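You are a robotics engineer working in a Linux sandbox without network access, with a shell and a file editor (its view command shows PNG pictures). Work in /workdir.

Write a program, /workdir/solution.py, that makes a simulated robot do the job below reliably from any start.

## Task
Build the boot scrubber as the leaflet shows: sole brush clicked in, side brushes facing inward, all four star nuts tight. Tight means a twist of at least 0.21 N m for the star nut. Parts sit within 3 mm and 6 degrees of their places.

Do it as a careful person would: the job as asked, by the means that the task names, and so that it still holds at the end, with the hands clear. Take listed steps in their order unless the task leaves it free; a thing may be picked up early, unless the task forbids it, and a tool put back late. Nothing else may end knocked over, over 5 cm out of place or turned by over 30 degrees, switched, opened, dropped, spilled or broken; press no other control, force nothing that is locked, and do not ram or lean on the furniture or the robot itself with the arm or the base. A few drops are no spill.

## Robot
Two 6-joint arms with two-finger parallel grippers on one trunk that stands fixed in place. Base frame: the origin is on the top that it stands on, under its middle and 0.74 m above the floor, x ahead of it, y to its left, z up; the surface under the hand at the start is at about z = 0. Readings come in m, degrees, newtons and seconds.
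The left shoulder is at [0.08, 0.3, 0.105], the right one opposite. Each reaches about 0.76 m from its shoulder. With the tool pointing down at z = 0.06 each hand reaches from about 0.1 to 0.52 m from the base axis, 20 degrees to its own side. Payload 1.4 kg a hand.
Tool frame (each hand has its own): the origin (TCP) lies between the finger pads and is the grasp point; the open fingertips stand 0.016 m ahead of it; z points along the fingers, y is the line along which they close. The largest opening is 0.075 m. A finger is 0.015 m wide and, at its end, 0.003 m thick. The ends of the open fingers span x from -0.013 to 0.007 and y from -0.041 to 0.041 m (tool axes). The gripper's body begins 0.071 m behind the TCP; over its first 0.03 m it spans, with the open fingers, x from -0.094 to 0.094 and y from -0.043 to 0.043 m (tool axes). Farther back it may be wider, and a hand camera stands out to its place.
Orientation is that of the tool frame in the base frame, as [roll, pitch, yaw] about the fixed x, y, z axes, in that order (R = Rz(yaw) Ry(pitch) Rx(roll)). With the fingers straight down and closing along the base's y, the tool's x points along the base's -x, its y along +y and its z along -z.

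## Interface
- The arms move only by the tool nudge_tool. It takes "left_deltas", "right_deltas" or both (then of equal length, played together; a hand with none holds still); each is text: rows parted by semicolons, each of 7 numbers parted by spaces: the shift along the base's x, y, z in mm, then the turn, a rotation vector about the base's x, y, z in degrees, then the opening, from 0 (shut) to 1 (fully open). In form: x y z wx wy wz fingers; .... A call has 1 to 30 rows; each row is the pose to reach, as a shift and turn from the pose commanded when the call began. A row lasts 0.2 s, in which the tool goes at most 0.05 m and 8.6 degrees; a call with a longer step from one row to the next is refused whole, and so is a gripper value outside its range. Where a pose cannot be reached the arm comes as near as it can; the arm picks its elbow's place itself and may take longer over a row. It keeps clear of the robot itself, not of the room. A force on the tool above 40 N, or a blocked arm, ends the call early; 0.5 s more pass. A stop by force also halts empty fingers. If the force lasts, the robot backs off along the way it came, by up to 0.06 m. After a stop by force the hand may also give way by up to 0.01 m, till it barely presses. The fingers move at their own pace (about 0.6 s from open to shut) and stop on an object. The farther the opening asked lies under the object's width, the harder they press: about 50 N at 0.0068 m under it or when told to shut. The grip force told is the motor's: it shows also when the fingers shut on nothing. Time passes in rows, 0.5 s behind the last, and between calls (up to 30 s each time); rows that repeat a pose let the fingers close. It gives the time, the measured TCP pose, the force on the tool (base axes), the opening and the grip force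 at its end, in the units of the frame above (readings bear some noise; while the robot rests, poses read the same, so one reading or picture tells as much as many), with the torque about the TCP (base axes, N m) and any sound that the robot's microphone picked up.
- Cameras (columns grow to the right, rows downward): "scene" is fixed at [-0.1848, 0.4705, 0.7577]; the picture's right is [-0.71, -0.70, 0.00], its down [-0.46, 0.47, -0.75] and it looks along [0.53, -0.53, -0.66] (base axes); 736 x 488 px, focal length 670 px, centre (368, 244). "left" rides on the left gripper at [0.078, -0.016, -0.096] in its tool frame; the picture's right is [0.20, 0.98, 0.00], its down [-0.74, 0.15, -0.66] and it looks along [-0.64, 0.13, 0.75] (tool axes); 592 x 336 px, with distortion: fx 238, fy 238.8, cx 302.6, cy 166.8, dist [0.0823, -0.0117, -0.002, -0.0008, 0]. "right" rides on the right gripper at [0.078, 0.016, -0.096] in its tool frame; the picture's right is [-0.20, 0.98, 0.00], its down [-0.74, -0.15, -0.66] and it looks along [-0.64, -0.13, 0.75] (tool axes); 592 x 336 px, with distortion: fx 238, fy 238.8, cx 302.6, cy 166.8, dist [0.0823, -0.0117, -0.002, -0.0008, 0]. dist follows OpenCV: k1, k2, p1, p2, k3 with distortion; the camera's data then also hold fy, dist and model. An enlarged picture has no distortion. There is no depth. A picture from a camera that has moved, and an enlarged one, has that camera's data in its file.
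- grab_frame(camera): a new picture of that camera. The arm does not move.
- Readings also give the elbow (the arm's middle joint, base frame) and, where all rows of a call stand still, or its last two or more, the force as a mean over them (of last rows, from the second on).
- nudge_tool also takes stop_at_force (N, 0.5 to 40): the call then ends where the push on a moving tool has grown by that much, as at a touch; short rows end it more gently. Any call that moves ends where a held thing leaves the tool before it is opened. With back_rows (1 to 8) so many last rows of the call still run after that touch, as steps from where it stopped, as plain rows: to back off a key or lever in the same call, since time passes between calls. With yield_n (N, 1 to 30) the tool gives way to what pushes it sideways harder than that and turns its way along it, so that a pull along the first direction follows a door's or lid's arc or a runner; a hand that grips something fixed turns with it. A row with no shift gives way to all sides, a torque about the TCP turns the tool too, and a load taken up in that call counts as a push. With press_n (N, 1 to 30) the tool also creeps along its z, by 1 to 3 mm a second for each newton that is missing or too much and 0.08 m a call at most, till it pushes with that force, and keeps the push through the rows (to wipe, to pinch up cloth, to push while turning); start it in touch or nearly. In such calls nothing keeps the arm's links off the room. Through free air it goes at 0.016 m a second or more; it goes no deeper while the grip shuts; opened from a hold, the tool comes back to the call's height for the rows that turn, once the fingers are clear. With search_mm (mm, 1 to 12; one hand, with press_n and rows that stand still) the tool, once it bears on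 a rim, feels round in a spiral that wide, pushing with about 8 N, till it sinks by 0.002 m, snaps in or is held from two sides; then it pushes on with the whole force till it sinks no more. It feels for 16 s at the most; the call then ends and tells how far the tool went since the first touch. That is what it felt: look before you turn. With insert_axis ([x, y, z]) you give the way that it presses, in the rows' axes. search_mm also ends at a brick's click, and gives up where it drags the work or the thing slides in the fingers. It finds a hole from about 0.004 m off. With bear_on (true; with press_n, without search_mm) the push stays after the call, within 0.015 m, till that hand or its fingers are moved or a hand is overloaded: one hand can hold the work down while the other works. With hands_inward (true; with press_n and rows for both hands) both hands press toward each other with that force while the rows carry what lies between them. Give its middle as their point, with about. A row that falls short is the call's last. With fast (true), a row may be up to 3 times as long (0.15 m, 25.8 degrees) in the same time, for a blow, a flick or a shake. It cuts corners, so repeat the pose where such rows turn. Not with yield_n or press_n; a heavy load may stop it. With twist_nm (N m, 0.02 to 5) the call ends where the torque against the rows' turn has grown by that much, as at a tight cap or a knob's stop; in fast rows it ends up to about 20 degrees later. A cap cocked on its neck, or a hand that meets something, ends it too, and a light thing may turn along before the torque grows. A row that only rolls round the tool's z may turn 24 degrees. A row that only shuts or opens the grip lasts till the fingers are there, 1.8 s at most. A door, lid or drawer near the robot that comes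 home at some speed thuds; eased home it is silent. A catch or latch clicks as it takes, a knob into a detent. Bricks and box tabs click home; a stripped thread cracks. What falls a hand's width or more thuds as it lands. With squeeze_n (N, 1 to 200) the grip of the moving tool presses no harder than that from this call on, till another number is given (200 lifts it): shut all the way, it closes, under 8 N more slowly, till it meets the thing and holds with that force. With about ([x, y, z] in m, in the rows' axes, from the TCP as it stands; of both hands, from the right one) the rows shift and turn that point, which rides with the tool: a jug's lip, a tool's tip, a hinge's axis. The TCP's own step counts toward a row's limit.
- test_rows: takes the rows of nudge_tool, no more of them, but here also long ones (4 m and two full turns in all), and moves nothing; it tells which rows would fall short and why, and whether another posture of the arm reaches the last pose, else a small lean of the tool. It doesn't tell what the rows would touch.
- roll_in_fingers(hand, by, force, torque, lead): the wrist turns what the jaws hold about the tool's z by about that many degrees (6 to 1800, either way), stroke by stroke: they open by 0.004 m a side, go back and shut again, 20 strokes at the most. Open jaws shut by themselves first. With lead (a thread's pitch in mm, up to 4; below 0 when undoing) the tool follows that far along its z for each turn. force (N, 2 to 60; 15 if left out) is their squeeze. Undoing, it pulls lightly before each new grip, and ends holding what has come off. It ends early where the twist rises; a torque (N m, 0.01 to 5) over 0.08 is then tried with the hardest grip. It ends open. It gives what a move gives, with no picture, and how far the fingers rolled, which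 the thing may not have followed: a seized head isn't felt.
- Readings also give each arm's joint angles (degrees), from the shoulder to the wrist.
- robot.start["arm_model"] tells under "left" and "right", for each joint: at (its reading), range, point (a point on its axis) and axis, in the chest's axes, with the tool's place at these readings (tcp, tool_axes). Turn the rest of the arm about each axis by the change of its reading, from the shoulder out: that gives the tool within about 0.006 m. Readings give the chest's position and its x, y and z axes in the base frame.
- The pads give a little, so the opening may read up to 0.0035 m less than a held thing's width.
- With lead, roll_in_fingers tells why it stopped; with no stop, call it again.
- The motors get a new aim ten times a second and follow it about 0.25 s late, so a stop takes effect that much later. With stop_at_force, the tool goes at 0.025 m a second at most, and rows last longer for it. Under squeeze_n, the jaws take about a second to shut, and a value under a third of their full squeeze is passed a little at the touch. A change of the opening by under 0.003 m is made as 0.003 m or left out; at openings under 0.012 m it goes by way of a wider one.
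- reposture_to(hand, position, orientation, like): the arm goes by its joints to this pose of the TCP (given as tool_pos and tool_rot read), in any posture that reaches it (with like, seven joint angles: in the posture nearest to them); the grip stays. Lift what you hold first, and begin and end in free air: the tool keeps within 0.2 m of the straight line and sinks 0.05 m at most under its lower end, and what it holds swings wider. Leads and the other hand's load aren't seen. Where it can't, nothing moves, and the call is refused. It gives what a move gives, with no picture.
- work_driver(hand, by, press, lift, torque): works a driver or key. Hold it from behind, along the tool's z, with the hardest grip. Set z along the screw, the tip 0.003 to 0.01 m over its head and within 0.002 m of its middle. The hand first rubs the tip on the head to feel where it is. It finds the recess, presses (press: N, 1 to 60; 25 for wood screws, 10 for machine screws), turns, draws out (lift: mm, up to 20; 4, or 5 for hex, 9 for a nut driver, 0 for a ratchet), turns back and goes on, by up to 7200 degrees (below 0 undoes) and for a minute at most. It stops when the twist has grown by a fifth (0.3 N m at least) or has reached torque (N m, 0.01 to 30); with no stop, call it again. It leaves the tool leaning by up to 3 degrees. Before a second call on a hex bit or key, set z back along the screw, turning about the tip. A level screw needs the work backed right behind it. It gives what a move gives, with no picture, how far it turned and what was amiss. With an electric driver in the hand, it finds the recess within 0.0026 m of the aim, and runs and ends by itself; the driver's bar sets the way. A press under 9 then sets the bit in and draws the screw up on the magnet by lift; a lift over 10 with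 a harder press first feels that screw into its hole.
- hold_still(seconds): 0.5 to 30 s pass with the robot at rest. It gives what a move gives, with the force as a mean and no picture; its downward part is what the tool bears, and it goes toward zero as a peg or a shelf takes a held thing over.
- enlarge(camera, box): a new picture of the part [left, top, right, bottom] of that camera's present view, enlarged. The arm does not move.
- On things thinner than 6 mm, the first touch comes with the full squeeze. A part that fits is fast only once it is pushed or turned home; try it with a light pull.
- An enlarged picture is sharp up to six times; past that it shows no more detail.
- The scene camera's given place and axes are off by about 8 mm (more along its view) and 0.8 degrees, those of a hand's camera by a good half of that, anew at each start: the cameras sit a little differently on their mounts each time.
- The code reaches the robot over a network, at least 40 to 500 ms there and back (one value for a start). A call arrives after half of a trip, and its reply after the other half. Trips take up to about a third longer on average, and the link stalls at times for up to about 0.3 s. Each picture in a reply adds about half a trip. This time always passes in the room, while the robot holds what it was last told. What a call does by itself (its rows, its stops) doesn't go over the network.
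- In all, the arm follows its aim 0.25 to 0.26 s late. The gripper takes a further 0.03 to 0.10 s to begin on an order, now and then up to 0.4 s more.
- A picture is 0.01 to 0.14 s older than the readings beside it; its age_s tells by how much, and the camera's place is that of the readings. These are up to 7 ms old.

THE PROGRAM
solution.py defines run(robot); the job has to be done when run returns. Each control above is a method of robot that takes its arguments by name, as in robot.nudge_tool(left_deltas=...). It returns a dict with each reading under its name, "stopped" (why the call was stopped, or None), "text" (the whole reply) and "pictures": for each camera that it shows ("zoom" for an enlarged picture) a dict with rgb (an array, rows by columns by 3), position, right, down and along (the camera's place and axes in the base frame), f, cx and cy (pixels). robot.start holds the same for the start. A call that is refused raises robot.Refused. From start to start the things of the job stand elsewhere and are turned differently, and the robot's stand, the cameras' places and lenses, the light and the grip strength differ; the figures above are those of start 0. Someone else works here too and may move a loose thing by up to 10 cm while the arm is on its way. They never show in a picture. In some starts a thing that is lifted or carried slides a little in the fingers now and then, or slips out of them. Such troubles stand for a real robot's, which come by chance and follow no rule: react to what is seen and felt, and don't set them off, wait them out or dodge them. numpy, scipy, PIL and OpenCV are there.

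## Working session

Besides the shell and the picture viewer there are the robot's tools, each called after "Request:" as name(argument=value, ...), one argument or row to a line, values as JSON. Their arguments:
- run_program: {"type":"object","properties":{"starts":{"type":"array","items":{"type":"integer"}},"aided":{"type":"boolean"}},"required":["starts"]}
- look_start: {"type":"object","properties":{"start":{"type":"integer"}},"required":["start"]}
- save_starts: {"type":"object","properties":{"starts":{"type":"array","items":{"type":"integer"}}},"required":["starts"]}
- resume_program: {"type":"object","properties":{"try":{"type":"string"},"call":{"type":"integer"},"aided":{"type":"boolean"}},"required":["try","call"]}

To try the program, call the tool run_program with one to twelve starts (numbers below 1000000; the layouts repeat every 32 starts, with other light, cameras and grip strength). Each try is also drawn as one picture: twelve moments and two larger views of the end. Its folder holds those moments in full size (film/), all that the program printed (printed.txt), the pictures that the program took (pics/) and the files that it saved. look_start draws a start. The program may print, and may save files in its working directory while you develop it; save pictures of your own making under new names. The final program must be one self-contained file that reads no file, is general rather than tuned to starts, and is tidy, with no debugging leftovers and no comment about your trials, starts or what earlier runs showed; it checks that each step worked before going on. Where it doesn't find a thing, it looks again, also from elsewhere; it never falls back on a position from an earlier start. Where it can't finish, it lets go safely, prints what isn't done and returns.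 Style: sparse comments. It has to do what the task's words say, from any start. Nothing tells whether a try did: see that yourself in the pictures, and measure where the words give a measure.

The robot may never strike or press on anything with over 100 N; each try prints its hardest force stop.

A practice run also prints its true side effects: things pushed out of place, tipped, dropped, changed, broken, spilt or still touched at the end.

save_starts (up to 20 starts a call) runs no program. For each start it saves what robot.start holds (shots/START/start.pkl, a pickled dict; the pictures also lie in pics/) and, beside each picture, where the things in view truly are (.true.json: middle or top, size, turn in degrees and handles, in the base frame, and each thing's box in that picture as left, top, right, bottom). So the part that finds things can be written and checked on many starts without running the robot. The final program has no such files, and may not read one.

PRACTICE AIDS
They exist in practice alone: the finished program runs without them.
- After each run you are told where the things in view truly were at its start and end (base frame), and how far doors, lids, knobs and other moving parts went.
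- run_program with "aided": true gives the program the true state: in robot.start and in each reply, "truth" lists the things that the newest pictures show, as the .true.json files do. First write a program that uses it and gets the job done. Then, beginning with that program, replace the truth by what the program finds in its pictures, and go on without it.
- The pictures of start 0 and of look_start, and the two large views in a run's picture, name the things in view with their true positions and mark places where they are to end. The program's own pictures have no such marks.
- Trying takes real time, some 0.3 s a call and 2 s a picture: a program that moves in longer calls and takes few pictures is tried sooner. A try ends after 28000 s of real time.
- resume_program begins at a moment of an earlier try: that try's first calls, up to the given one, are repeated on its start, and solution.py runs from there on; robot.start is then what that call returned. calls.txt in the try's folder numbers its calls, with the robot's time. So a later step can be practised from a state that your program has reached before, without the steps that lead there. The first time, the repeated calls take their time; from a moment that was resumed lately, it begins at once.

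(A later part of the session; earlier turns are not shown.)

```bash
cd /workdir && sed -n 331,480p src/g_survey.py; cat src/h_plan.py
```

```text
            if worth < 0.003:
                break
            if self.visit(arm, q):
                views.append(self.look(arm.hand, around(point, size)))
                options = [(w * min(np.linalg.norm(s - side), 0.7), s, *rest) for w, s, *rest in options]
        return views

    def find_frame(self, view):
        plan, weight = plan_view([view], PLATE / 1000, greenness)
        places = rectangles(np.where(weight > 0.01, plan, 0.3), (0.122, 0.114), 1, 0.3)
        if not places:
            return False
        if view.name == "scene":
            view = self.look("scene", around(places[0][:3, 3], 0.17))
        spread = [0.02, 0.02, 0.012, 0.02, 0.02, 0.1] if view.name == "scene" else [0.03, 0.03, 0.03, 0.06, 0.06, 0.15]
        fits = [Fit([view], self.outline(self.frame)[0], places[0] @ S, spread, NARROWING) for S in turns(4)]
        second, best = sorted(fits, key=lambda fit: fit.support)[-2:]
        if best.support < max(0.4, second.support + 0.08):
            return False
        self.move_frame(view, best)
        return True

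    def move_frame(self, view, fit):
        self.cal.loosen(0.05, fit.T)
        self.cal.add(view.name, view.q, inv(view.T) @ fit.T, fit.info)
        self.place_frame()

    def frame_stays(self):
        """Whether the scene camera shows the frame about where it was."""
        self.cal.loosen(0.003)
        return self.sight_frame(self.look("scene", around(self.frame.T[:3, 3], 0.2)), 0.4) is not None

    def follow_frame(self):
        """Finds the frame again after it has been moved."""
        if self.frame_stays():
            return
        view, shape = self.look("scene", around(self.frame.T[:3, 3], 0.26)), self.outline(self.frame)[0]
        args = [view], shape, self.frame.T, [0.2, 0.2, 0.001, 0.003, 0.003, 1]
        starts = [[*at, 0, 0, 0, yaw] for at in scatter(0.11, 0.03) for yaw in np.arange(-2, 3) * 0.25]
        rough = sorted((Fit(*args, [0.02, 0.012, 0.006], start=x) for x in starts), key=lambda fit: fit.support)
        fit = best_fit([fit.x for fit in rough[-12:]], *args, NARROWING[1:])
        self.move_frame(view, fit) if fit.support > 0.45 else self.locate_frame()

    def locate_frame(self):
        if self.find_frame(self.look("scene")):
            return
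        for heading in (0.8, 0.3, 1.1, -0.1):
            for arm in self.arms.values():
                self.park(self.other(arm))
                if self.visit(arm, self.hub(arm, -arm.side * heading, 0, 0.24, 0.2)):
                    if self.find_frame(self.views[-1]) or self.find_frame(self.look("scene")):
                        return
        raise Failed("the frame isn't to be seen")

    def overview(self):
        """Keeps enlarged pictures of the scene camera's whole view."""
        self.views = [view for view in self.views if view.name != "scene"]
        for row in range(3):
            for column in range(3):
                box = (np.array([column, row, column, row]) * 0.3 + [0, 0, 0.4, 0.4]) * np.tile(self.lens["scene"].size, 2)
                self.lens["scene"].T = self.cal.camera("scene")[0]
                uv = self.lens["scene"].project(level(0, 10)[self.in_reach(level(0, 10)) > 0.2])
                if ((uv > box[:2]) & (uv < box[2:])).all(1).sum() > 25:
                    self.views.append(self.look("scene", box=box))

    def in_reach(self, P):
        """How likely it is that a part lies at these points."""
        r = np.min([np.linalg.norm(P[..., :2] - BASE[h][:2], axis=-1) for h in HANDS], 0)
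        return ramp(r, 0.82, 0.55) * ramp(r, 0.08, 0.12) * ramp(np.abs(P[..., 1]), 0.78, 0.55) * ramp(P[..., 0], 0, 0.12)

    def cover(self, arm, count, near=None):
        """Looks where the pictures so far show the least."""
        P, lens, solids = level(0.015, 8).reshape(-1, 3), self.lens[arm.hand], self.solids()
        wanted = self.in_reach(P) if near is None else np.exp(-((P - near)[:, :2] ** 2).sum(1) / 0.14 ** 2)
        enough = wanted.sum() * 0.002
        for t in self.standing():
            Q = apply(inv(t.T), P)
            wanted *= (np.maximum(t.shape.low - Q, Q - t.shape.high)[:, :2].max(1) > 0) | (t.kind == "board")
        wanted *= np.exp(-sum(sightliness(view, P, solids) for view in self.views))
        options = []
        for q, lens.T in self.viewpoints(arm, 80, sorted(np.array([-1.4, 1.2]) * arm.side)):
            lens.hides = arm.shapes(q, arm.width)[:3]
            options.append((q, sightliness(lens, P)))
        for _ in range(min(count, len(options))):
            q, seen = options.pop(int(np.argmax([seen @ wanted / (3 + np.abs(q - arm.aim).max()) for q, seen in options])))
            if seen @ wanted > enough and self.visit(arm, q):
                wanted *= np.exp(-(seen + sightliness(self.views[-1], P, solids)) / 2)
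        self.park(arm)

    def find_parts(self, kinds=COUNT, trust=True):
        for kind in kinds:
            if self.missing(kind):
                self.find(kind, trust)

    def survey(self):
        """Calibrates the arms and finds everything; they stay drawn in till the wall is known."""
        for arm in self.arms.values():
            arm.sweep([self.hub(arm, arm.q[0], 0, 0.24, 0.22)])
            self.park(arm)
            self.sight_fingers(arm)
        self.locate_frame()
        for attempt in range(4):
            for arm in self.arms.values():
                self.calibrate(arm, 3)
                self.cover(arm, 3)
            self.sight_frame(self.look("scene", around(self.frame.T[:3, 3], 0.17)))
            self.overview()
            self.things = []
            self.find("board")
            if self.find_leaflet(attempt > 1):
                break
        else:
            raise Failed("the peg board isn't to be seen")
        self.leash = 1.0
        for arm in self.arms.values():
            self.calibrate(arm, 4)
            self.cover(arm, 4)
        self.find_parts(LARGE)
        self.tie_views()
        self.find_parts(["scraper bar", *ROUND])
        for _ in range(2):
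            if any(map(self.missing, COUNT)):
                for arm in self.arms.values():
                    self.cover(arm, 4)
                self.find_parts()

    def survey_again(self, near=None):
        """Looks anew, round a point or everywhere, and forgets what no longer is where it was."""
        for arm in self.arms.values():
            self.park(arm)
        self.views = []
        self.overview()
        for arm in self.arms.values():
            self.cover(arm, 6 if near is None else 4, near)
        absent = [t for t in self.standing() if t.kind in COUNT and t.seat is None and self.is_absent(t)]
        self.things = [t for t in self.things if t not in absent]
        self.find_parts(HOLDERS, trust=False)
        self.things += [t for t in absent if t.kind in HOLDERS and self.missing(t.kind)]
        self.find_parts(trust=False)

    def is_absent(self, thing):
        views = self.best_views(extremes(thing.kind, thing.T), 3, [thing])
        support = self.judge(thing.kind, [thing.T], views, [0.004] * 3 + [0.03] * 3, [0.006, 0.003, 0.002, 0.001], [thing])[0]
        return len(views) == 3 and support < 0.35


# ---------------------------------------------------------------- planning

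HOVER = 0.06
ABOVE = 0.012
SKEW = {"scraper bar": 0.45}
Way = namedtuple("Way", "cost arm turn grip opening skew", defaults=[0, np.eye(4)])


def width_in(kind, grip):
    return np.ptp(SHAPES[kind].corners @ grip[:3, 1])


def hover(kind, G):
    return G @ pose(None, [0 if kind in ROUND else 0.025, 0, -HOVER])


def lifted(G, skew):
    return shifted(G, G[:3, :3] @ skew[:3, :3] @ G[2, :3] * 0.03)


def by_edges(kind, grip):
    return kind == "scraper bar" and width_in(kind, grip) > 0.03


def round_grips(thing):
    """Tool poses on a small part that lies in any way, each with a cost."""
    middle = apply(thing.T, [0, 0, 0.0115]) if thing.kind == "nut" else thing.middle()
    floor, out = apply(thing.T, thing.shape.corners)[:, 2].min(), []
    for axis in [S[:3, 0] for S in turns(36)] + [UP, -UP]:
        y, width = thing.T[:3, :3] @ axis, np.ptp(thing.shape.corners @ axis)
        for lean in range(-45, 51, 5) if abs(y[2]) < 0.2 else ():
            z = rot(y * lean * DEG) @ unit(y * y[2] - UP)
            R = np.c_[np.cross(y, z), y, z]
            room = middle[2] - floor - 0.002 - 0.005 * abs(R[2, 0]) - (width / 2 + 0.007) * abs(y[2])
            past = min(room / -z[2], 0.0145)
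            if past > 0.0035:
                out.append((inv(thing.T) @ pose(R, middle + z * (past - 0.0145)), abs(lean) / 25 + 6 * abs(y[2])))
    return out


def long_grips(thing):
    """Tool poses on a long part that lies in any way, each with a cost."""
    out = []
    for R in faces(thing.kind):
        if (R @ longest(thing.kind))[0] and R[2] @ thing.T[2, :3] > 0.4:
            T = resting(thing.kind, R, np.zeros(3))
            body = apply(T, thing.shape.hulls[0])[:, 2] * 1000
            tips = max(body.mean() - 14.5, min(3, body.max() - 5))
            for along in (0, 15, -15, 30, -30):
                out += [(inv(T) @ G, cost + 1 + abs(along) / 20) for G, cost in grips(0, range(-40, 61, 10), 10, tips, along)]
    return out


class Planner(Survey):
    def loose(self, kind):
        return [t for t in self.all_of(kind) if t.seat is None]

    def free_seats(self, kind):
        taken = [t.seat for t in self.all_of(kind)]
        return [k for k in range(len(SEATS[kind])) if k not in taken]

    def rate(self, arm, poses, opening, skip=(), more=()):
        """The cost of passing through these tool poses, by joint margins and clearance."""
        qs, room = [], 0.012
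        for T in poses:
            qs.append(self.cal.joints(arm.hand, T))
            if margin(qs[-1]) < 1.5:
                return np.inf
        for q in qs:
            room = self.clearance(arm, q, opening, False, skip, more, room)
            if room < 0.001:
                return np.inf
        return 8 / min(map(margin, qs)) + 0.004 / room

    def rate_pick(self, arm, thing, grip, skew=np.eye(4)):
        """The cost of taking a part with this grip, and the opening for it."""
        G, best = thing.T @ grip @ skew, (np.inf, 0)
        if margin(self.cal.joints(arm.hand, lifted(G, skew))) < 1:
            return best
        poses = G, backed(G, 0.02), backed(G, 0.045), hover(thing.kind, G)
        for k, extra in enumerate((0.024, 0.016, 0.01)):
            opening = min(width_in(thing.kind, grip) + extra, OPEN)
            best = min(best, (self.rate(arm, poses, opening, more=[thing]) + 0.7 * k + self.misgiving(arm, G), opening))
            if best[0] < 2:
                break
        return best

    def misgiving(self, arm, G):
        """An extra cost for tool poses like those at which something went wrong."""
        return sum(4 * np.exp(-(d / 0.03) ** 2 - (a / 0.35) ** 2) for d, a in (apart(G, T) for hand, T in self.mishaps if hand == arm.hand))

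    def ways_to_pick(self, thing):
        """The ways to take a part as it lies, cheapest first."""
        kind, ways = thing.kind, []
        likes = [S for S in LIKES[kind] if (thing.T @ S)[2, 2] > (0.95 if kind in ROUND else 0.5)]
        if likes:
            ways = self.ways_among(thing, GRIPS[kind], likes)
        if not ways or abs(thing.T[2, 2]) < 0.95:
            ways += self.ways_among(thing, round_grips(thing) if kind in ROUND else long_grips(thing), [np.eye(4)])
        return sorted(ways, key=lambda way: way.cost)

    def ways_among(self, thing, grips, likes):
        ways = []
        for arm in self.arms.values():
            for grip, cost in grips:
                more, opening, S = best_of(((*self.rate_pick(arm, thing, S @ grip), S) for S in likes), min)
                if more < np.inf:
                    ways.append(Way(cost + more, arm, S, grip, opening))
        if grips and sum(way.cost < 6 for way in ways) < 3:
            ways += self.odd_ways(thing, [(S @ grip, cost) for S in likes for grip, cost in grips])
        return ways

    def odd_ways(self, thing, grips):
        """Variations of the usual grips for a part that is far off or hemmed in. With a skew, the part turns to meet the pads."""
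        ways, draw = [], self.rng.uniform
        for k in range(4000):
            arm, (grip, cost) = self.arms[HANDS[k % 2]], grips[self.rng.integers(len(grips))]
            G = thing.T @ pose(rz(draw(-0.25, 0.25) * (thing.kind in ROUND))) @ grip
            lengthwise, slack = unit(np.cross(G[:3, 1], UP)), 0.1 if by_edges(thing.kind, grip) else 1
            shallow, along = draw(0, 0.007) * slack, draw(-0.012, 0.012) * (thing.kind in LONG)
            tilt = draw(-1, 1) * SKEW.get(thing.kind, 0.2) * slack
            grip, skew = inv(thing.T) @ shifted(backed(G, shallow), lengthwise * along), pose(rot(lengthwise @ G[:3, :3] * tilt))
            more, opening = self.rate_pick(arm, thing, grip, skew)
            if more < np.inf:
                ways.append(Way(cost + more + 1 + 300 * shallow + 60 * abs(along) + 12 * abs(tilt), arm, np.eye(4), grip, opening, skew))
            if len(ways) == 60:
                break
        return sorted(ways, key=lambda way: way.cost)[:15]

    def rate_seat(self, arm, thing, grip, place, lift):
        G, entry = self.frame.T @ place @ grip, ENTRY[thing.kind]
        low = shifted(G, UP * lift)
        poses = shifted(G, UP * (entry + ABOVE)), low, shifted(G, UP * (entry + lift) / 2), backed(low, 0.03)
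        cost = self.rate(arm, poses, min(width_in(thing.kind, grip) + 0.01, OPEN), [thing])
        return cost + (self.misgiving(arm, G) + 100 * lift if cost < np.inf else 0)

    def best_place(self, arm, thing, grip, seat):
        """(cost, the part's pose on the frame, how high over that it is let go) for a part held this way."""
        kind, best = thing.kind, (np.inf, None, 0)
        for place in [SEATS[kind][seat] @ S for S in LIKES[kind] if (S @ grip)[2, 2] < 0.3]:
            for lift in LIFTS.get(kind, [0]):
                cost = self.rate_seat(arm, thing, grip, place, lift) if 100 * lift < best[0] else np.inf
                if cost < best[0]:
                    best = cost, place, lift
        return best

    def direct_ways(self, thing, seats, known):
        """For each seat the cheapest (cost, way) that brings a part there in one go."""
        best = {seat: (np.inf, None) for seat in seats}
        for way in self.ways_to_pick(thing):
            for seat in seats:
                if way.cost + 0.5 < best[seat][0]:
                    key = way.arm.hand, way.grip.tobytes(), seat
                    if key not in known:
                        known[key] = self.best_place(way.arm, thing, way.grip, seat)[0]
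                    best[seat] = best_of([best[seat], (way.cost + known[key], way)], min)
        return best

    def next_move(self, kind):
        """Shares the loose parts out among the free seats; gives the easiest (part, seat, way or None)."""
        things, seats, known = self.loose(kind), self.free_seats(kind), {}
        ways = [self.direct_ways(thing, seats, known) for thing in things]
        shares = [list(zip(range(len(things)), order)) for order in permutations(seats, len(things))]
        share = min(shares, key=lambda share: sum(min(ways[k][seat][0], 50) for k, seat in share))
        k, seat = min(share, key=lambda pair: ways[pair[0]][pair[1]][0])
        return things[k], seat, ways[k][seat][1]

    def stations(self, kind, sides):
        """A part on bare table, lying on one of these sides, at places for putting it down on its way; the handiest first."""
        P = level(0, 12).reshape(-1, 3)
        reach = np.sort([np.linalg.norm(P[:, :2] - BASE[h][:2], axis=1) for h in HANDS], 0)
        handy = np.abs(reach[0] - 0.33) + 0.4 * np.maximum(reach[1] - 0.42, 0) + self.rng.uniform(0, 0.06, len(P))
        poses = [resting(kind, rz(yaw) @ R, at) for at in P[np.argsort(handy)[:250]] for R in sides
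                 for yaw in self.rng.uniform(0, 2 * np.pi, 1 if kind in ROUND else 3) if at[0] > 0.12]
        return (Thing(kind, T) for T in poses if self.room(kind, T) > 0.028)

    def plan_detour(self, thing, seat, ways):
        """A way of holding a part, and a pose on the table from which it can be brought to its seat (if one is given)."""
        known, onward, kind, sides = {}, {}, thing.kind, [np.eye(3)]
        if kind in ROUND and not any((thing.T @ S)[2, 2] > 0.95 for S in LIKES[kind]):
            sides.append(ry(np.pi / 2))
        if kind in LONG and seat is None and all((S @ ways[0].grip)[2, 2] > -0.5 for S in LIKES[kind]):
            sides = [min(faces(kind), key=lambda R: R[2] @ ways[0].grip[:3, 2])]
        self.things.remove(thing)
        best = np.inf, None, None
        for station in islice(self.stations(kind, sides), 150):
            for way in ways:
                grips = [S @ way.grip for S in LIKES[kind] if (station.T @ S @ way.grip)[2, 2] < -0.5]
                cost, grip = best_of([(np.inf, None), *((self.rate_pick(way.arm, station, grip)[0], grip) for grip in grips)], min)
                if cost + way.cost + 1 < best[0]:
                    if station not in onward:
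                        onward[station] = 0 if seat is None else self.direct_ways(station, [seat], known)[seat][0]
                    total = cost + way.cost + onward[station]
                    if total < best[0]:
                        best = total, way, station.T @ grip @ inv(way.grip)
            if len(onward) > (6 if best[1] else 40):
                break
        self.things.append(thing)
        return best[1:]

    def second_holds(self, giver, thing, grip, seat):
        """The ways in which the other hand can take hold of a long part beside this grip, cheapest first."""
        kind, taker, ways = thing.kind, self.other(giver), []
        wide, lengthwise = giver.hand_balls(min(width_in(kind, grip) + 0.024, OPEN)), unit(longest(kind))
        giving = np.vstack([placed(backed(grip, d), wide) for d in (0, 0.035, 0.07)])
        for usual, cost in GRIPS[kind]:
            opening = min(width_in(kind, usual) + 0.024, OPEN)
            taking = np.vstack([placed(T, taker.hand_balls(opening)) for T in (np.eye(4), pose(None, -UP * 0.03), hover(kind, np.eye(4)))])
            for off in (-0.04, -0.02, 0, 0.02, 0.04):
                hold = shifted(usual, lengthwise * (off - lengthwise @ usual[:3, 3]))
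                onward = min(self.best_place(taker, thing, hold, seat)[0], 8)
                for S in LIKES[kind]:
                    gap = ball_gap(giving, placed(S @ hold, taking))
                    if gap > 0.005:
                        ways.append(Way(cost + onward + WEIGHT[kind] * 30 * abs(off) + 0.02 / gap, taker, S, hold, opening))
        return sorted(ways, key=lambda way: way.cost)[:40]

    def plan_handover(self, giver, thing, grip, seat):
        """The joints at which a hand holds out a long part with this grip, and the other hand's way of taking it."""
        ways, best, draw = self.second_holds(giver, thing, grip, seat), (np.inf, None, None), self.rng.uniform
        self.things.remove(thing)
        for _ in range(1500 * bool(ways)):
            G = pose(tool_down(-giver.side * draw(0, 2), draw(0, 1.7)) @ rz(draw(-np.pi, np.pi)), draw([0.2, -0.15, 0.09], [0.5, 0.15, 0.24]))
            q, part = self.cal.joints(giver.hand, G), Thing(thing.kind, G @ inv(grip))
            if margin(q) < 5 or apply(part.T, part.shape.corners)[:, 2].min() < 0.04 or self.room(part.kind, part.T) < 0.028:
                continue
            own = self.rate(giver, [G, backed(G, 0.07)], OPEN) + 15 * G[2, 3] + self.misgiving(giver, G)
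            for way in ways:
                H = part.T @ way.turn @ way.grip
                if own + way.cost + 0.5 < best[0] and margin(self.cal.joints(way.arm.hand, H)) > 5:
                    cost = own + way.cost + self.rate_pick(way.arm, part, way.turn @ way.grip)[0]
                    A, B = giver.balls(q, OPEN, False), way.arm.balls(way.arm.joints(H), OPEN, False)
                    if cost < best[0] and min(ball_gap(A[-9:], B), ball_gap(A, B[-9:])) > 0.05:
                        best = cost, q, way
        self.things.append(thing)
        return best[1:]

    def roundabout(self, thing, seat):
        """A way to take a part that can't be brought to its seat in one go."""
        ways = self.ways_to_pick(thing)
        way = self.plan_detour(thing, seat, ways)[0] if ways else None
        if way is None and thing.kind in LONG:
            costs = [way.cost + min([99] + [w.cost for w in self.second_holds(way.arm, thing, way.grip, seat)]) for way in ways[:16]]
            way = next((ways[k] for k in np.argsort(costs)[:6] if self.plan_handover(ways[k].arm, thing, ways[k].grip, seat)[1]), None)
        return way or next(iter(ways), None)

    def plan_strokes(self, seat):
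        """The arm and its tool poses on a nut for the longest clockwise stroke."""
        best = -np.inf, None, None
        for arm in self.arms.values():
            for grip, cost in GRIPS["nut"]:
                poses = [SEATS["nut"][seat] @ S @ grip for S in turns(48)[::-1]]
                costs = [self.rate(arm, [self.frame.T @ G, shifted(self.frame.T @ G, UP * 0.02)], 0.046, self.all_of("nut")) for G in poses]
                for first in range(48):
                    count = next((n for n in range(30) if costs[(first + n) % 48] > 3.5), 30)
                    run = (poses + poses)[first:first + count]
                    worth = count - 3 * cost - (2 * self.misgiving(arm, self.frame.T @ run[0]) if run else 0)
                    if count > 5 and worth > best[0] and self.rate(arm, [backed(shifted(self.frame.T @ run[0], UP * 0.008), 0.045)], 0.046) < np.inf:
                        best = worth, arm, run
        return best[1:]
```

```bash
cd /workdir && cat src/i_job.py
```

```text
# ---------------------------------------------------------------- the job

ORDER = ("sole brush", "scraper bar", "sleeve", "side brush", "nut")
PITCH = 0.00125
TORQUE = 0.3


class Gone(Failed):
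    """A thing isn't where it was thought to be."""

    def __init__(self, thing):
        super().__init__("the %s isn't where it was" % thing.kind)
        self.thing = thing


def spin_of(T):
    """How far a pose is turned about its z."""
    return pose(rz(yaw_of(T)))


def spins(kind):
    """Starting turns for fitting a part."""
    return np.outer((0, 0.3, -0.3) if kind == "nut" else (0,), np.eye(6)[5])


class Job(Planner):
    def sight_thing(self, view, thing, sizes):
        """Fits a part in a view, near the pose that it is thought to have."""
        args = [view], thing.shape, thing.T, spread_about(thing.T, thing.shape.middle, sizes)
        return max((best_fit(spins(thing.kind), *args, NARROWING[k:], self.in_the_way([thing])) for k in (1, 3)), key=lambda fit: fit.support)

    def sight_loose(self, view, thing, spread):
        """Corrects a loose part's pose from a view."""
        flat = np.abs(thing.T[2, :3]).max() > 0.9999
        tilt = (0.04 if flat else 0.08) if thing.kind in ROUND else (0.005 if flat else 0.04)
        fit = self.sight_thing(view, thing, [spread, spread, 0.0015 if flat else spread / 2, tilt, tilt, 0.3 if thing.kind == "nut" else 0.05])
        if fit.support < (0.25 if len(thing.shape.cores) else 0.4):
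            raise Gone(thing)
        thing.T = levelled(thing.kind, fit.T)

    def sight_held(self, arm):
        """Finds how the part sits in the fingers. Earlier pictures count too, unless it has slid between the pads."""
        thing, A = arm.held, adjoint(inv(arm.grasped))
        small = thing.kind in ROUND
        view = self.look(arm.hand, around(apply(arm.tool() @ arm.in_hand, thing.shape.middle), 0.035) if small else None)
        view.T, view.hides = inv(view.tool) @ view.T, [(shape, inv(view.tool) @ T) for shape, T in view.hides]
        spread = A @ np.diag([0.005, 0.0005, 0.006, 0.005, 0.08 if small else 0.04, 0.005]) ** 2 @ A.T
        spread += np.diag([0.0006, 0.0006, 0, 0, 0, 0.4]) ** 2 * (thing.kind == "nut")
        args = thing.shape, arm.grasped, spread, [0.003, 0.002, 0.001, 0.001]
        best = best_fit(spins(thing.kind) + untwist(inv(arm.grasped) @ arm.in_hand), [view], *args)
        slides = [A @ [x, 0, z, 0, turn, 0] for x in (-0.005, 0, 0.005) for z in (-0.005, 0, 0.005, 0.01, 0.015) for turn in (-0.08, 0, 0.08)]
        slid = best_fit(np.array(slides) + best.x * np.eye(6)[5] * small, [view], *args)
        best = slid if slid.support > best.support + 0.03 else best
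        arm.shots = [v for v in arm.shots if apart(v.tool, view.tool)[0] > 0.02][-2:] + [view]
        fit = best_fit([untwist(inv(arm.grasped) @ arm.in_hand), best.x], arm.shots, *args)
        if Fit([view], thing.shape, fit.T, [1e-5] * 6, [0.001]).support < best.support - 0.07:
            fit, arm.shots = best, [view]
        arm.in_hand = fit.T
        return fit

    def close_on(self, thing, way):
        """Grips a part; gives False if it lies so differently that the way has to be planned again."""
        arm, grip, was = way.arm, way.turn @ way.grip, thing.T
        self.acting = arm, thing.T @ grip @ way.skew
        self.travel(arm, hover(thing.kind, self.acting[1]))
        arm.grip(way.opening)
        view = self.look(arm.hand)
        for near in self.standing([thing]):
            if near.kind in COUNT and near.seat is None and near.shape.gap(near.T, np.r_[thing.middle(), 0.07][None]) < 0.02:
                fit = self.sight_thing(view, near, [0.004, 0.004, 0.001, 0.005, 0.005, 0.02])
                near.T = levelled(near.kind, fit.T) if fit.support > 0.5 and near.kind != "board" else near.T
        for rough in (0.008, 0.003):
            if thing.kind in ROUND or rough < 0.008:
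                view = self.look(arm.hand, around(thing.middle(), 0.04) if thing.kind in ROUND else None)
            self.sight_loose(view, thing, rough)
            grip = inv(spin_of(inv(was) @ thing.T)) @ way.turn @ way.grip if thing.kind in ROUND else grip
            cost, opening = self.rate_pick(arm, thing, grip, way.skew)
            G = thing.T @ grip @ way.skew
            if cost == np.inf or apart(G, self.acting[1])[0] > 0.012:
                return False
            if rough == 0.008 or apart(backed(G, 0.045), arm.aimed())[0] > 0.0025:
                if opening != arm.opening:
                    arm.grip(opening)
                arm.settle(backed(G, 0.045))
        arm.glide(shifted(G, -UP * 0.005 * by_edges(thing.kind, grip)))
        if apart(arm.tool(), G)[0] > 0.01:
            raise Gone(thing)
        arm.grip(0)
        if not max(width_in(thing.kind, grip) - 0.006, 0.001) < arm.width < width_in(thing.kind, grip) + 0.005:
            raise Gone(thing)
        arm.held, arm.in_hand = thing, inv(arm.tool()) @ G @ inv(grip)
        arm.in_hand[1, 3] = inv(grip)[1, 3]
        arm.grasped, arm.shots, arm.span = arm.in_hand.copy(), [], arm.width
        return True

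    def fetch(self, kind):
        if not self.loose(kind):
            self.survey_again()
            if not self.loose(kind):
                raise Failed("no %s was to be found" % kind)
        thing, seat, way = self.next_move(kind)
        way = way or self.roundabout(thing, seat)
        if way is None:
            raise Gone(thing)
        thing.goal, thing.place = seat, None
        self.park(self.other(way.arm))
        if not self.close_on(thing, way):
            raise Failed("the %s lies otherwise than it seemed" % kind)
        way.arm.glide(lifted(way.arm.aimed(), way.skew))
        self.sight_held(way.arm)

    def hand_over(self, giver):
        """Passes a long part to the other hand, which takes it the right way up."""
        thing = giver.held
        q, way = self.plan_handover(giver, thing, inv(giver.in_hand), thing.goal) if thing.kind in LONG else (None, None)
        if way is None:
            return False
        self.park(way.arm)
        self.acting = giver, self.cal.tool(giver.hand, q)
        self.travel(giver, q)
        self.sight_held(giver)
        thing.T = giver.tool() @ giver.in_hand
        if not (self.close_on(thing, way) or self.close_on(thing, way)):
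            raise Gone(thing)
        self.let_go(giver, thing.T, 0.024, 0.07)
        self.park(giver)
        self.sight_held(way.arm)
        return True

    def let_go(self, arm, T, wider=0.014, back=0.035):
        thing = arm.held
        arm.grip(arm.span + wider)
        thing.T, arm.held = T, None
        arm.glide(backed(arm.aimed(), back), 0.008)

    def put_down(self, arm, T):
        self.travel(arm, shifted(T, UP * 0.028) @ inv(arm.in_hand))
        self.sight_held(arm)
        arm.settle(shifted(T, UP * 0.02) @ inv(arm.in_hand), 0.003)
        arm.glide(shifted(T, -UP * 0.002) @ inv(arm.in_hand), 0.003)
        self.let_go(arm, T)

    def set_aside(self, arm, seat=None):
        """Puts the held part on the table; with a seat, so that it can be brought there afterwards."""
        station = self.plan_detour(arm.held, seat, [Way(0, arm, np.eye(4), inv(arm.in_hand))])[1]
        if station is not None:
            self.put_down(arm, station)
        return station is not None

    def frame_seen(self, arm, doubt=False):
        """The frame's pose as a hand's camera has it now; where that shows too little, as it was known."""
        seen = self.sight_frame(self.look(arm.hand), 0.42)
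        if seen is None and doubt and not self.frame_stays():
            raise Gone(self.frame)
        return self.frame.T if seen is None else seen

    def preview(self, arm, G):
        """Looks at the frame from near the tool pose G, where the held part hides least of it."""
        lens, shape, options = self.lens[arm.hand], self.outline(self.frame)[0], []
        points = apply(self.frame.T, shape.P[::7])
        for x, y in scatter(0.075, 0.025):
            q = self.cal.joints(arm.hand, shifted(G, [x, y, 0]))
            q = self.raised(arm, q, max(0.2 - G[2, 3], 0.02)) if q is not None else q
            if margin(q) > 1 and self.clearance(arm, q) > 0.012:
                T = self.cal.tool(arm.hand, q)
                lens.T, lens.hides = T @ self.cal.eye(arm.hand), arm.shapes(q, arm.width)[:3] + [(arm.held.shape, T @ arm.in_hand)]
                options.append((sightliness(lens, points, [(shape, self.frame.T)]).mean() / (0.1 + np.hypot(x, y)), q))
        if options:
            self.travel(arm, best_of(options)[1])
            self.sight_held(arm)
            self.frame_seen(arm, doubt=True)

    def line_up(self, arm, place):
        """Brings the held part to rest just above its way in; gives the tool's pose with the part in its seat."""
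        thing, F = arm.held, self.frame.T
        rise = UP * (ENTRY[thing.kind] + ABOVE)
        for _ in range(4):
            arm.settle(shifted(F @ place, rise) @ inv(arm.in_hand))
            F = self.frame_seen(arm)
            self.sight_held(arm)
            held = self.cal.tool(arm.hand, arm.sighted()) @ arm.in_hand
            if thing.kind in ROUND:
                place = place @ spin_of(inv(F @ place) @ held)
            d, a = apart(shifted(F @ place, rise), held)
            if d < 0.0012 and a < (1.5 if thing.kind in ROUND else 0.5) * DEG:
                break
        return F @ place @ inv(arm.in_hand), place

    def short_of(self, arm, G):
        return arm.tool()[2, 3] - G[2, 3]

    def thread(self, arm, G, entry, lift):
        """Lowers the held part into its seat, feeling round where it catches."""
        for height in (entry - 0.01, (entry - 0.01 + lift) / 2, lift):
            low = shifted(G, UP * height)
            arm.glide(low, 0.002 if height == entry - 0.01 else 0.004)
            for size in (0.001, 0.004), (0.004, 0.008):
                if self.short_of(arm, low) > 0.0045:
                    arm.wiggle(low, *size)
            if self.short_of(arm, G) < entry - 0.02 and arm.held.kind == "sleeve" and self.short_of(arm, low) > 0.0045:
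                return arm.resync()
            if self.short_of(arm, low) > 0.0045:
                raise Failed("the %s doesn't go in" % arm.held.kind)
            if height <= lift:
                return
        arm.push(low, 5)
        arm.push(low, 0)

    def snapped(self):
        sounds = " ".join(self.heard)
        return sounds.rfind("snap") > sounds.rfind("pop")

    def press(self, arm, G, forces):
        for force in forces:
            if not self.snapped():
                arm.push(G, force)
        arm.push(G, 0)

    def click_in(self, arm, G):
        arm.glide(shifted(G, -UP * 0.004), 0.002)
        if self.short_of(arm, G) > 0.002:
            arm.wiggle(shifted(G, -UP * 0.006), 0.001, 0.004)
        self.press(arm, G, (10, 14, 18, 21))

    def press_home(self, thing):
        """Presses on the sole brush with shut fingers; if it doesn't click, it counts as loose again."""
        top = thing.T @ mm(0, 0, 46)
        options = [(self.rate(arm, [G, shifted(G, UP * 0.025)], 0, [thing]) + cost, arm, G) for arm in self.arms.values()
                   for grip, cost in grips(0, range(0, 41, 10), 0, 0, pad=14.5) for G in (top @ S @ grip for S in turns(12))]
        cost, arm, G = best_of(options, min)
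        if cost == np.inf:
            raise Failed("the sole brush can't be pressed home")
        self.park(self.other(arm))
        self.travel(arm, shifted(G, UP * 0.025))
        arm.grip(0)
        arm.settle(shifted(G, UP * 0.02), 0.003)
        arm.glide(G)
        self.press(arm, G, (8, 14, 19, 24, 28, 32))
        arm.glide(shifted(G, UP * 0.025))
        arm.grip(OPEN)
        if not self.snapped():
            thing.seat, thing.checked = None, False
            raise Failed("the sole brush doesn't click in")

    def misfit(self, view, thing, F):
        """How far a part is seen to be from its place on the frame at F."""
        thing.T = F @ thing.place
        fit = self.sight_thing(view, thing, [0.002, 0.002, 0.006, 0.02, 0.02, 0.3 if thing.kind == "nut" else 0.02])
        return np.linalg.norm(apply(fit.T, thing.shape.middle) - thing.middle()) if fit.support > 0.35 else np.inf

    def check_seated(self, arm, thing, within):
        view = self.look(arm.hand)
        F = self.sight_frame(view, 0.42)
        if self.misfit(view, thing, self.frame.T if F is None else F) > within:
            self.recheck(thing)
        thing.checked = True

    def recheck(self, thing):
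        views = self.close_looks(thing.middle(), 0.04 if thing.kind in ROUND else 0.11, [thing])
        if not np.median([self.misfit(view, thing, self.frame.T) for view in views]) < 0.005:
            raise Gone(thing)
        thing.checked = True

    def deliver(self, arm):
        """Brings the held part to its seat, or else to the table or the other hand for a better grip."""
        thing, grip = arm.held, inv(arm.in_hand)
        cost, place, lift = self.best_place(arm, thing, grip, thing.goal)
        if cost > 12 and self.set_aside(arm, thing.goal) or cost == np.inf and (self.hand_over(arm) or self.set_aside(arm)):
            return
        if cost == np.inf:
            raise Failed("the %s can't be brought to its place" % thing.kind)
        entry, G = ENTRY[thing.kind], self.frame.T @ place @ grip
        self.acting, thing.place = (arm, G), shifted(place, UP * lift * (thing.kind == "nut"))
        self.preview(arm, shifted(G, UP * (entry + ABOVE)))
        self.travel(arm, shifted(self.frame.T @ place @ inv(arm.in_hand), UP * (entry + ABOVE)))
        G, place = self.line_up(arm, place)
        if self.rate_seat(arm, thing, inv(arm.in_hand), place, lift) == np.inf and apart(grip, inv(arm.in_hand))[0] > 0.003:
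            raise Failed("the %s has slid in the fingers" % thing.kind)
        if thing.kind == "sole brush":
            self.click_in(arm, G)
        else:
            self.thread(arm, G, entry, lift)
        thing.seat, thing.place = thing.goal, shifted(place, UP * lift * (thing.kind == "nut"))
        self.let_go(arm, self.frame.T @ thing.place)
        self.cal.loosen(0.0005)
        self.check_seated(arm, thing, 0.003)

    def tighten(self, nut):
        """Screws a nut down stroke by stroke, till it resists at the height of its seat."""
        arm, run = self.plan_strokes(nut.seat)
        if arm is None:
            raise Failed("no hand can turn the nut")
        self.park(self.other(arm))
        self.acting = arm, self.frame.T @ run[0]

        def poses(F):
            return [shifted(F @ G, UP * (nut.place[2, 3] - SEATS["nut"][0][2, 3])) for G in run]

        self.travel(arm, backed(poses(self.frame.T)[0], 0.045))
        arm.grip(0.046)
        F = self.frame_seen(arm, doubt=True)
        arm.settle(backed(poses(F)[0], 0.03))
        arm.glide(poses(F)[0])
        stalls = 0
        while nut.turned < 12 and stalls < 2:
            arm.grip(0)
            if not 0.024 < arm.width < 0.034:
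                raise Gone(nut)
            turned, stalled = arm.screw(poses(F), TORQUE)
            stalls = stalls + 1 if stalled and (not stalls or turned < 30 * DEG) else int(stalled)
            nut.turned += turned / (2 * np.pi)
            nut.place[2, 3] = max(nut.place[2, 3] - PITCH * turned / (2 * np.pi), SEATS["nut"][0][2, 3] + 0.0005)
            arm.grip(0.046)
            arm.resync() if stalled else None
            arm.unwind(poses(F))
        arm.glide(backed(arm.aimed(), 0.035), 0.008)
        if stalls < 2:
            raise Gone(nut)
        nut.place[2, 3] = SEATS["nut"][0][2, 3]
        self.check_seated(arm, nut, 0.003)
        nut.tight = True

    def pending(self):
        """The next step in the leaflet's order, or None."""
        for arm in self.arms.values():
            if arm.held:
                return partial(self.deliver, arm)
        for kind in ORDER:
            for thing in [t for t in self.all_of(kind) if t.seat is not None]:
                if not thing.checked:
                    return partial(self.recheck, thing)
                if kind == "sole brush" and not self.snapped():
                    return partial(self.press_home, thing)
                if kind == "nut" and not thing.tight:
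                    return partial(self.tighten, thing)
            if self.free_seats(kind):
                return partial(self.fetch, kind)

    def back_off(self, arm):
        """Gets a hand clear of whatever it touches; gives a part that has slipped."""
        arm.grip(arm.opening)
        lost = arm.held if arm.slipped() else None
        if lost:
            lost.T, arm.span, arm.held = arm.tool() @ arm.in_hand, arm.width, lost if arm.width > 0.001 else None
        if arm.held:
            kind = arm.held.kind
            clear = (SEATS[kind][0][2, 3] + ENTRY[kind] + ABOVE) * footprint(self.frame, arm.tool()[:3, 3], 0.02)
            self.get_clear(arm, [shifted(arm.aimed(), UP * max(clear - (arm.tool() @ arm.in_hand)[2, 3], 0.01))])
        else:
            arm.grip(max(arm.opening, arm.width + 0.014))
            if min(self.clearance(arm, arm.q), self.arm_gap(arm, arm.q)) < 0.015:
                self.get_clear(arm, [backed(arm.aimed(), 0.04), shifted(arm.aimed(), UP * 0.03)])
        return lost

    def recover(self, why):
        """Takes stock after a step that went wrong."""
        gone, busy = {getattr(why, "thing", None)}, [arm for arm in self.arms.values() if arm.held]
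        if self.acting:
            (arm, G), self.acting = self.acting, None
            self.mishaps.append((arm.hand, G))
            busy = [arm] + [other for other in busy if other is not arm]
        gone |= {self.back_off(arm) for arm in busy}
        if self.frame in gone or not self.frame_stays():
            for arm in self.arms.values():
                self.park(arm)
            self.follow_frame()
        for thing in gone - {None, self.frame}:
            self.search_for(thing)

    def search_for(self, thing):
        """Gives up what is known of a part's pose and finds it anew. One that fell right over its seat may be in it."""
        for arm in self.arms.values():
            if arm.held is thing and not self.set_aside(arm):
                return
        if thing.seat is None and thing.place is not None and np.linalg.norm((self.frame.T @ thing.place - thing.T)[:2, 3]) < 0.008:
            thing.seat = thing.goal
            return self.place_frame()
        self.things.remove(thing)
        self.last_seen[thing.kind] = thing.middle()
        self.survey_again(thing.middle())

    def build(self):
        self.survey()
        trouble, troubles = None, 0
        for _ in range(120):
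            step = partial(self.recover, trouble) if trouble else self.pending()
            if step is None:
                return
            try:
                step()
                trouble = None
            except Failed as why:
                trouble, troubles = why, troubles + 1
                if troubles > 24:
                    raise

    def leave(self):
        """Puts down whatever is held and draws the hands back."""
        for arm in self.arms.values():
            with suppress(Failed):
                self.back_off(arm)
                if arm.held:
                    self.set_aside(arm)
            self.park(arm)

    def undone(self):
        out = ["%d %s not in place" % (len(self.free_seats(kind)), kind) for kind in ORDER if self.free_seats(kind)]
        out += [] if self.snapped() else ["the sole brush isn't clicked in"]
        loose = 4 - sum(nut.tight for nut in self.all_of("nut"))
        return out + ["%d nut not tight" % loose] * bool(loose)


def run(robot):
    job = Job(robot)
    try:
        job.build()
    except Failed as why:
        print("Stopped:", why)
    job.leave()
    print("Not done: " + "; ".join(job.undone()) if job.undone() else "The boot scrubber is built.")
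```

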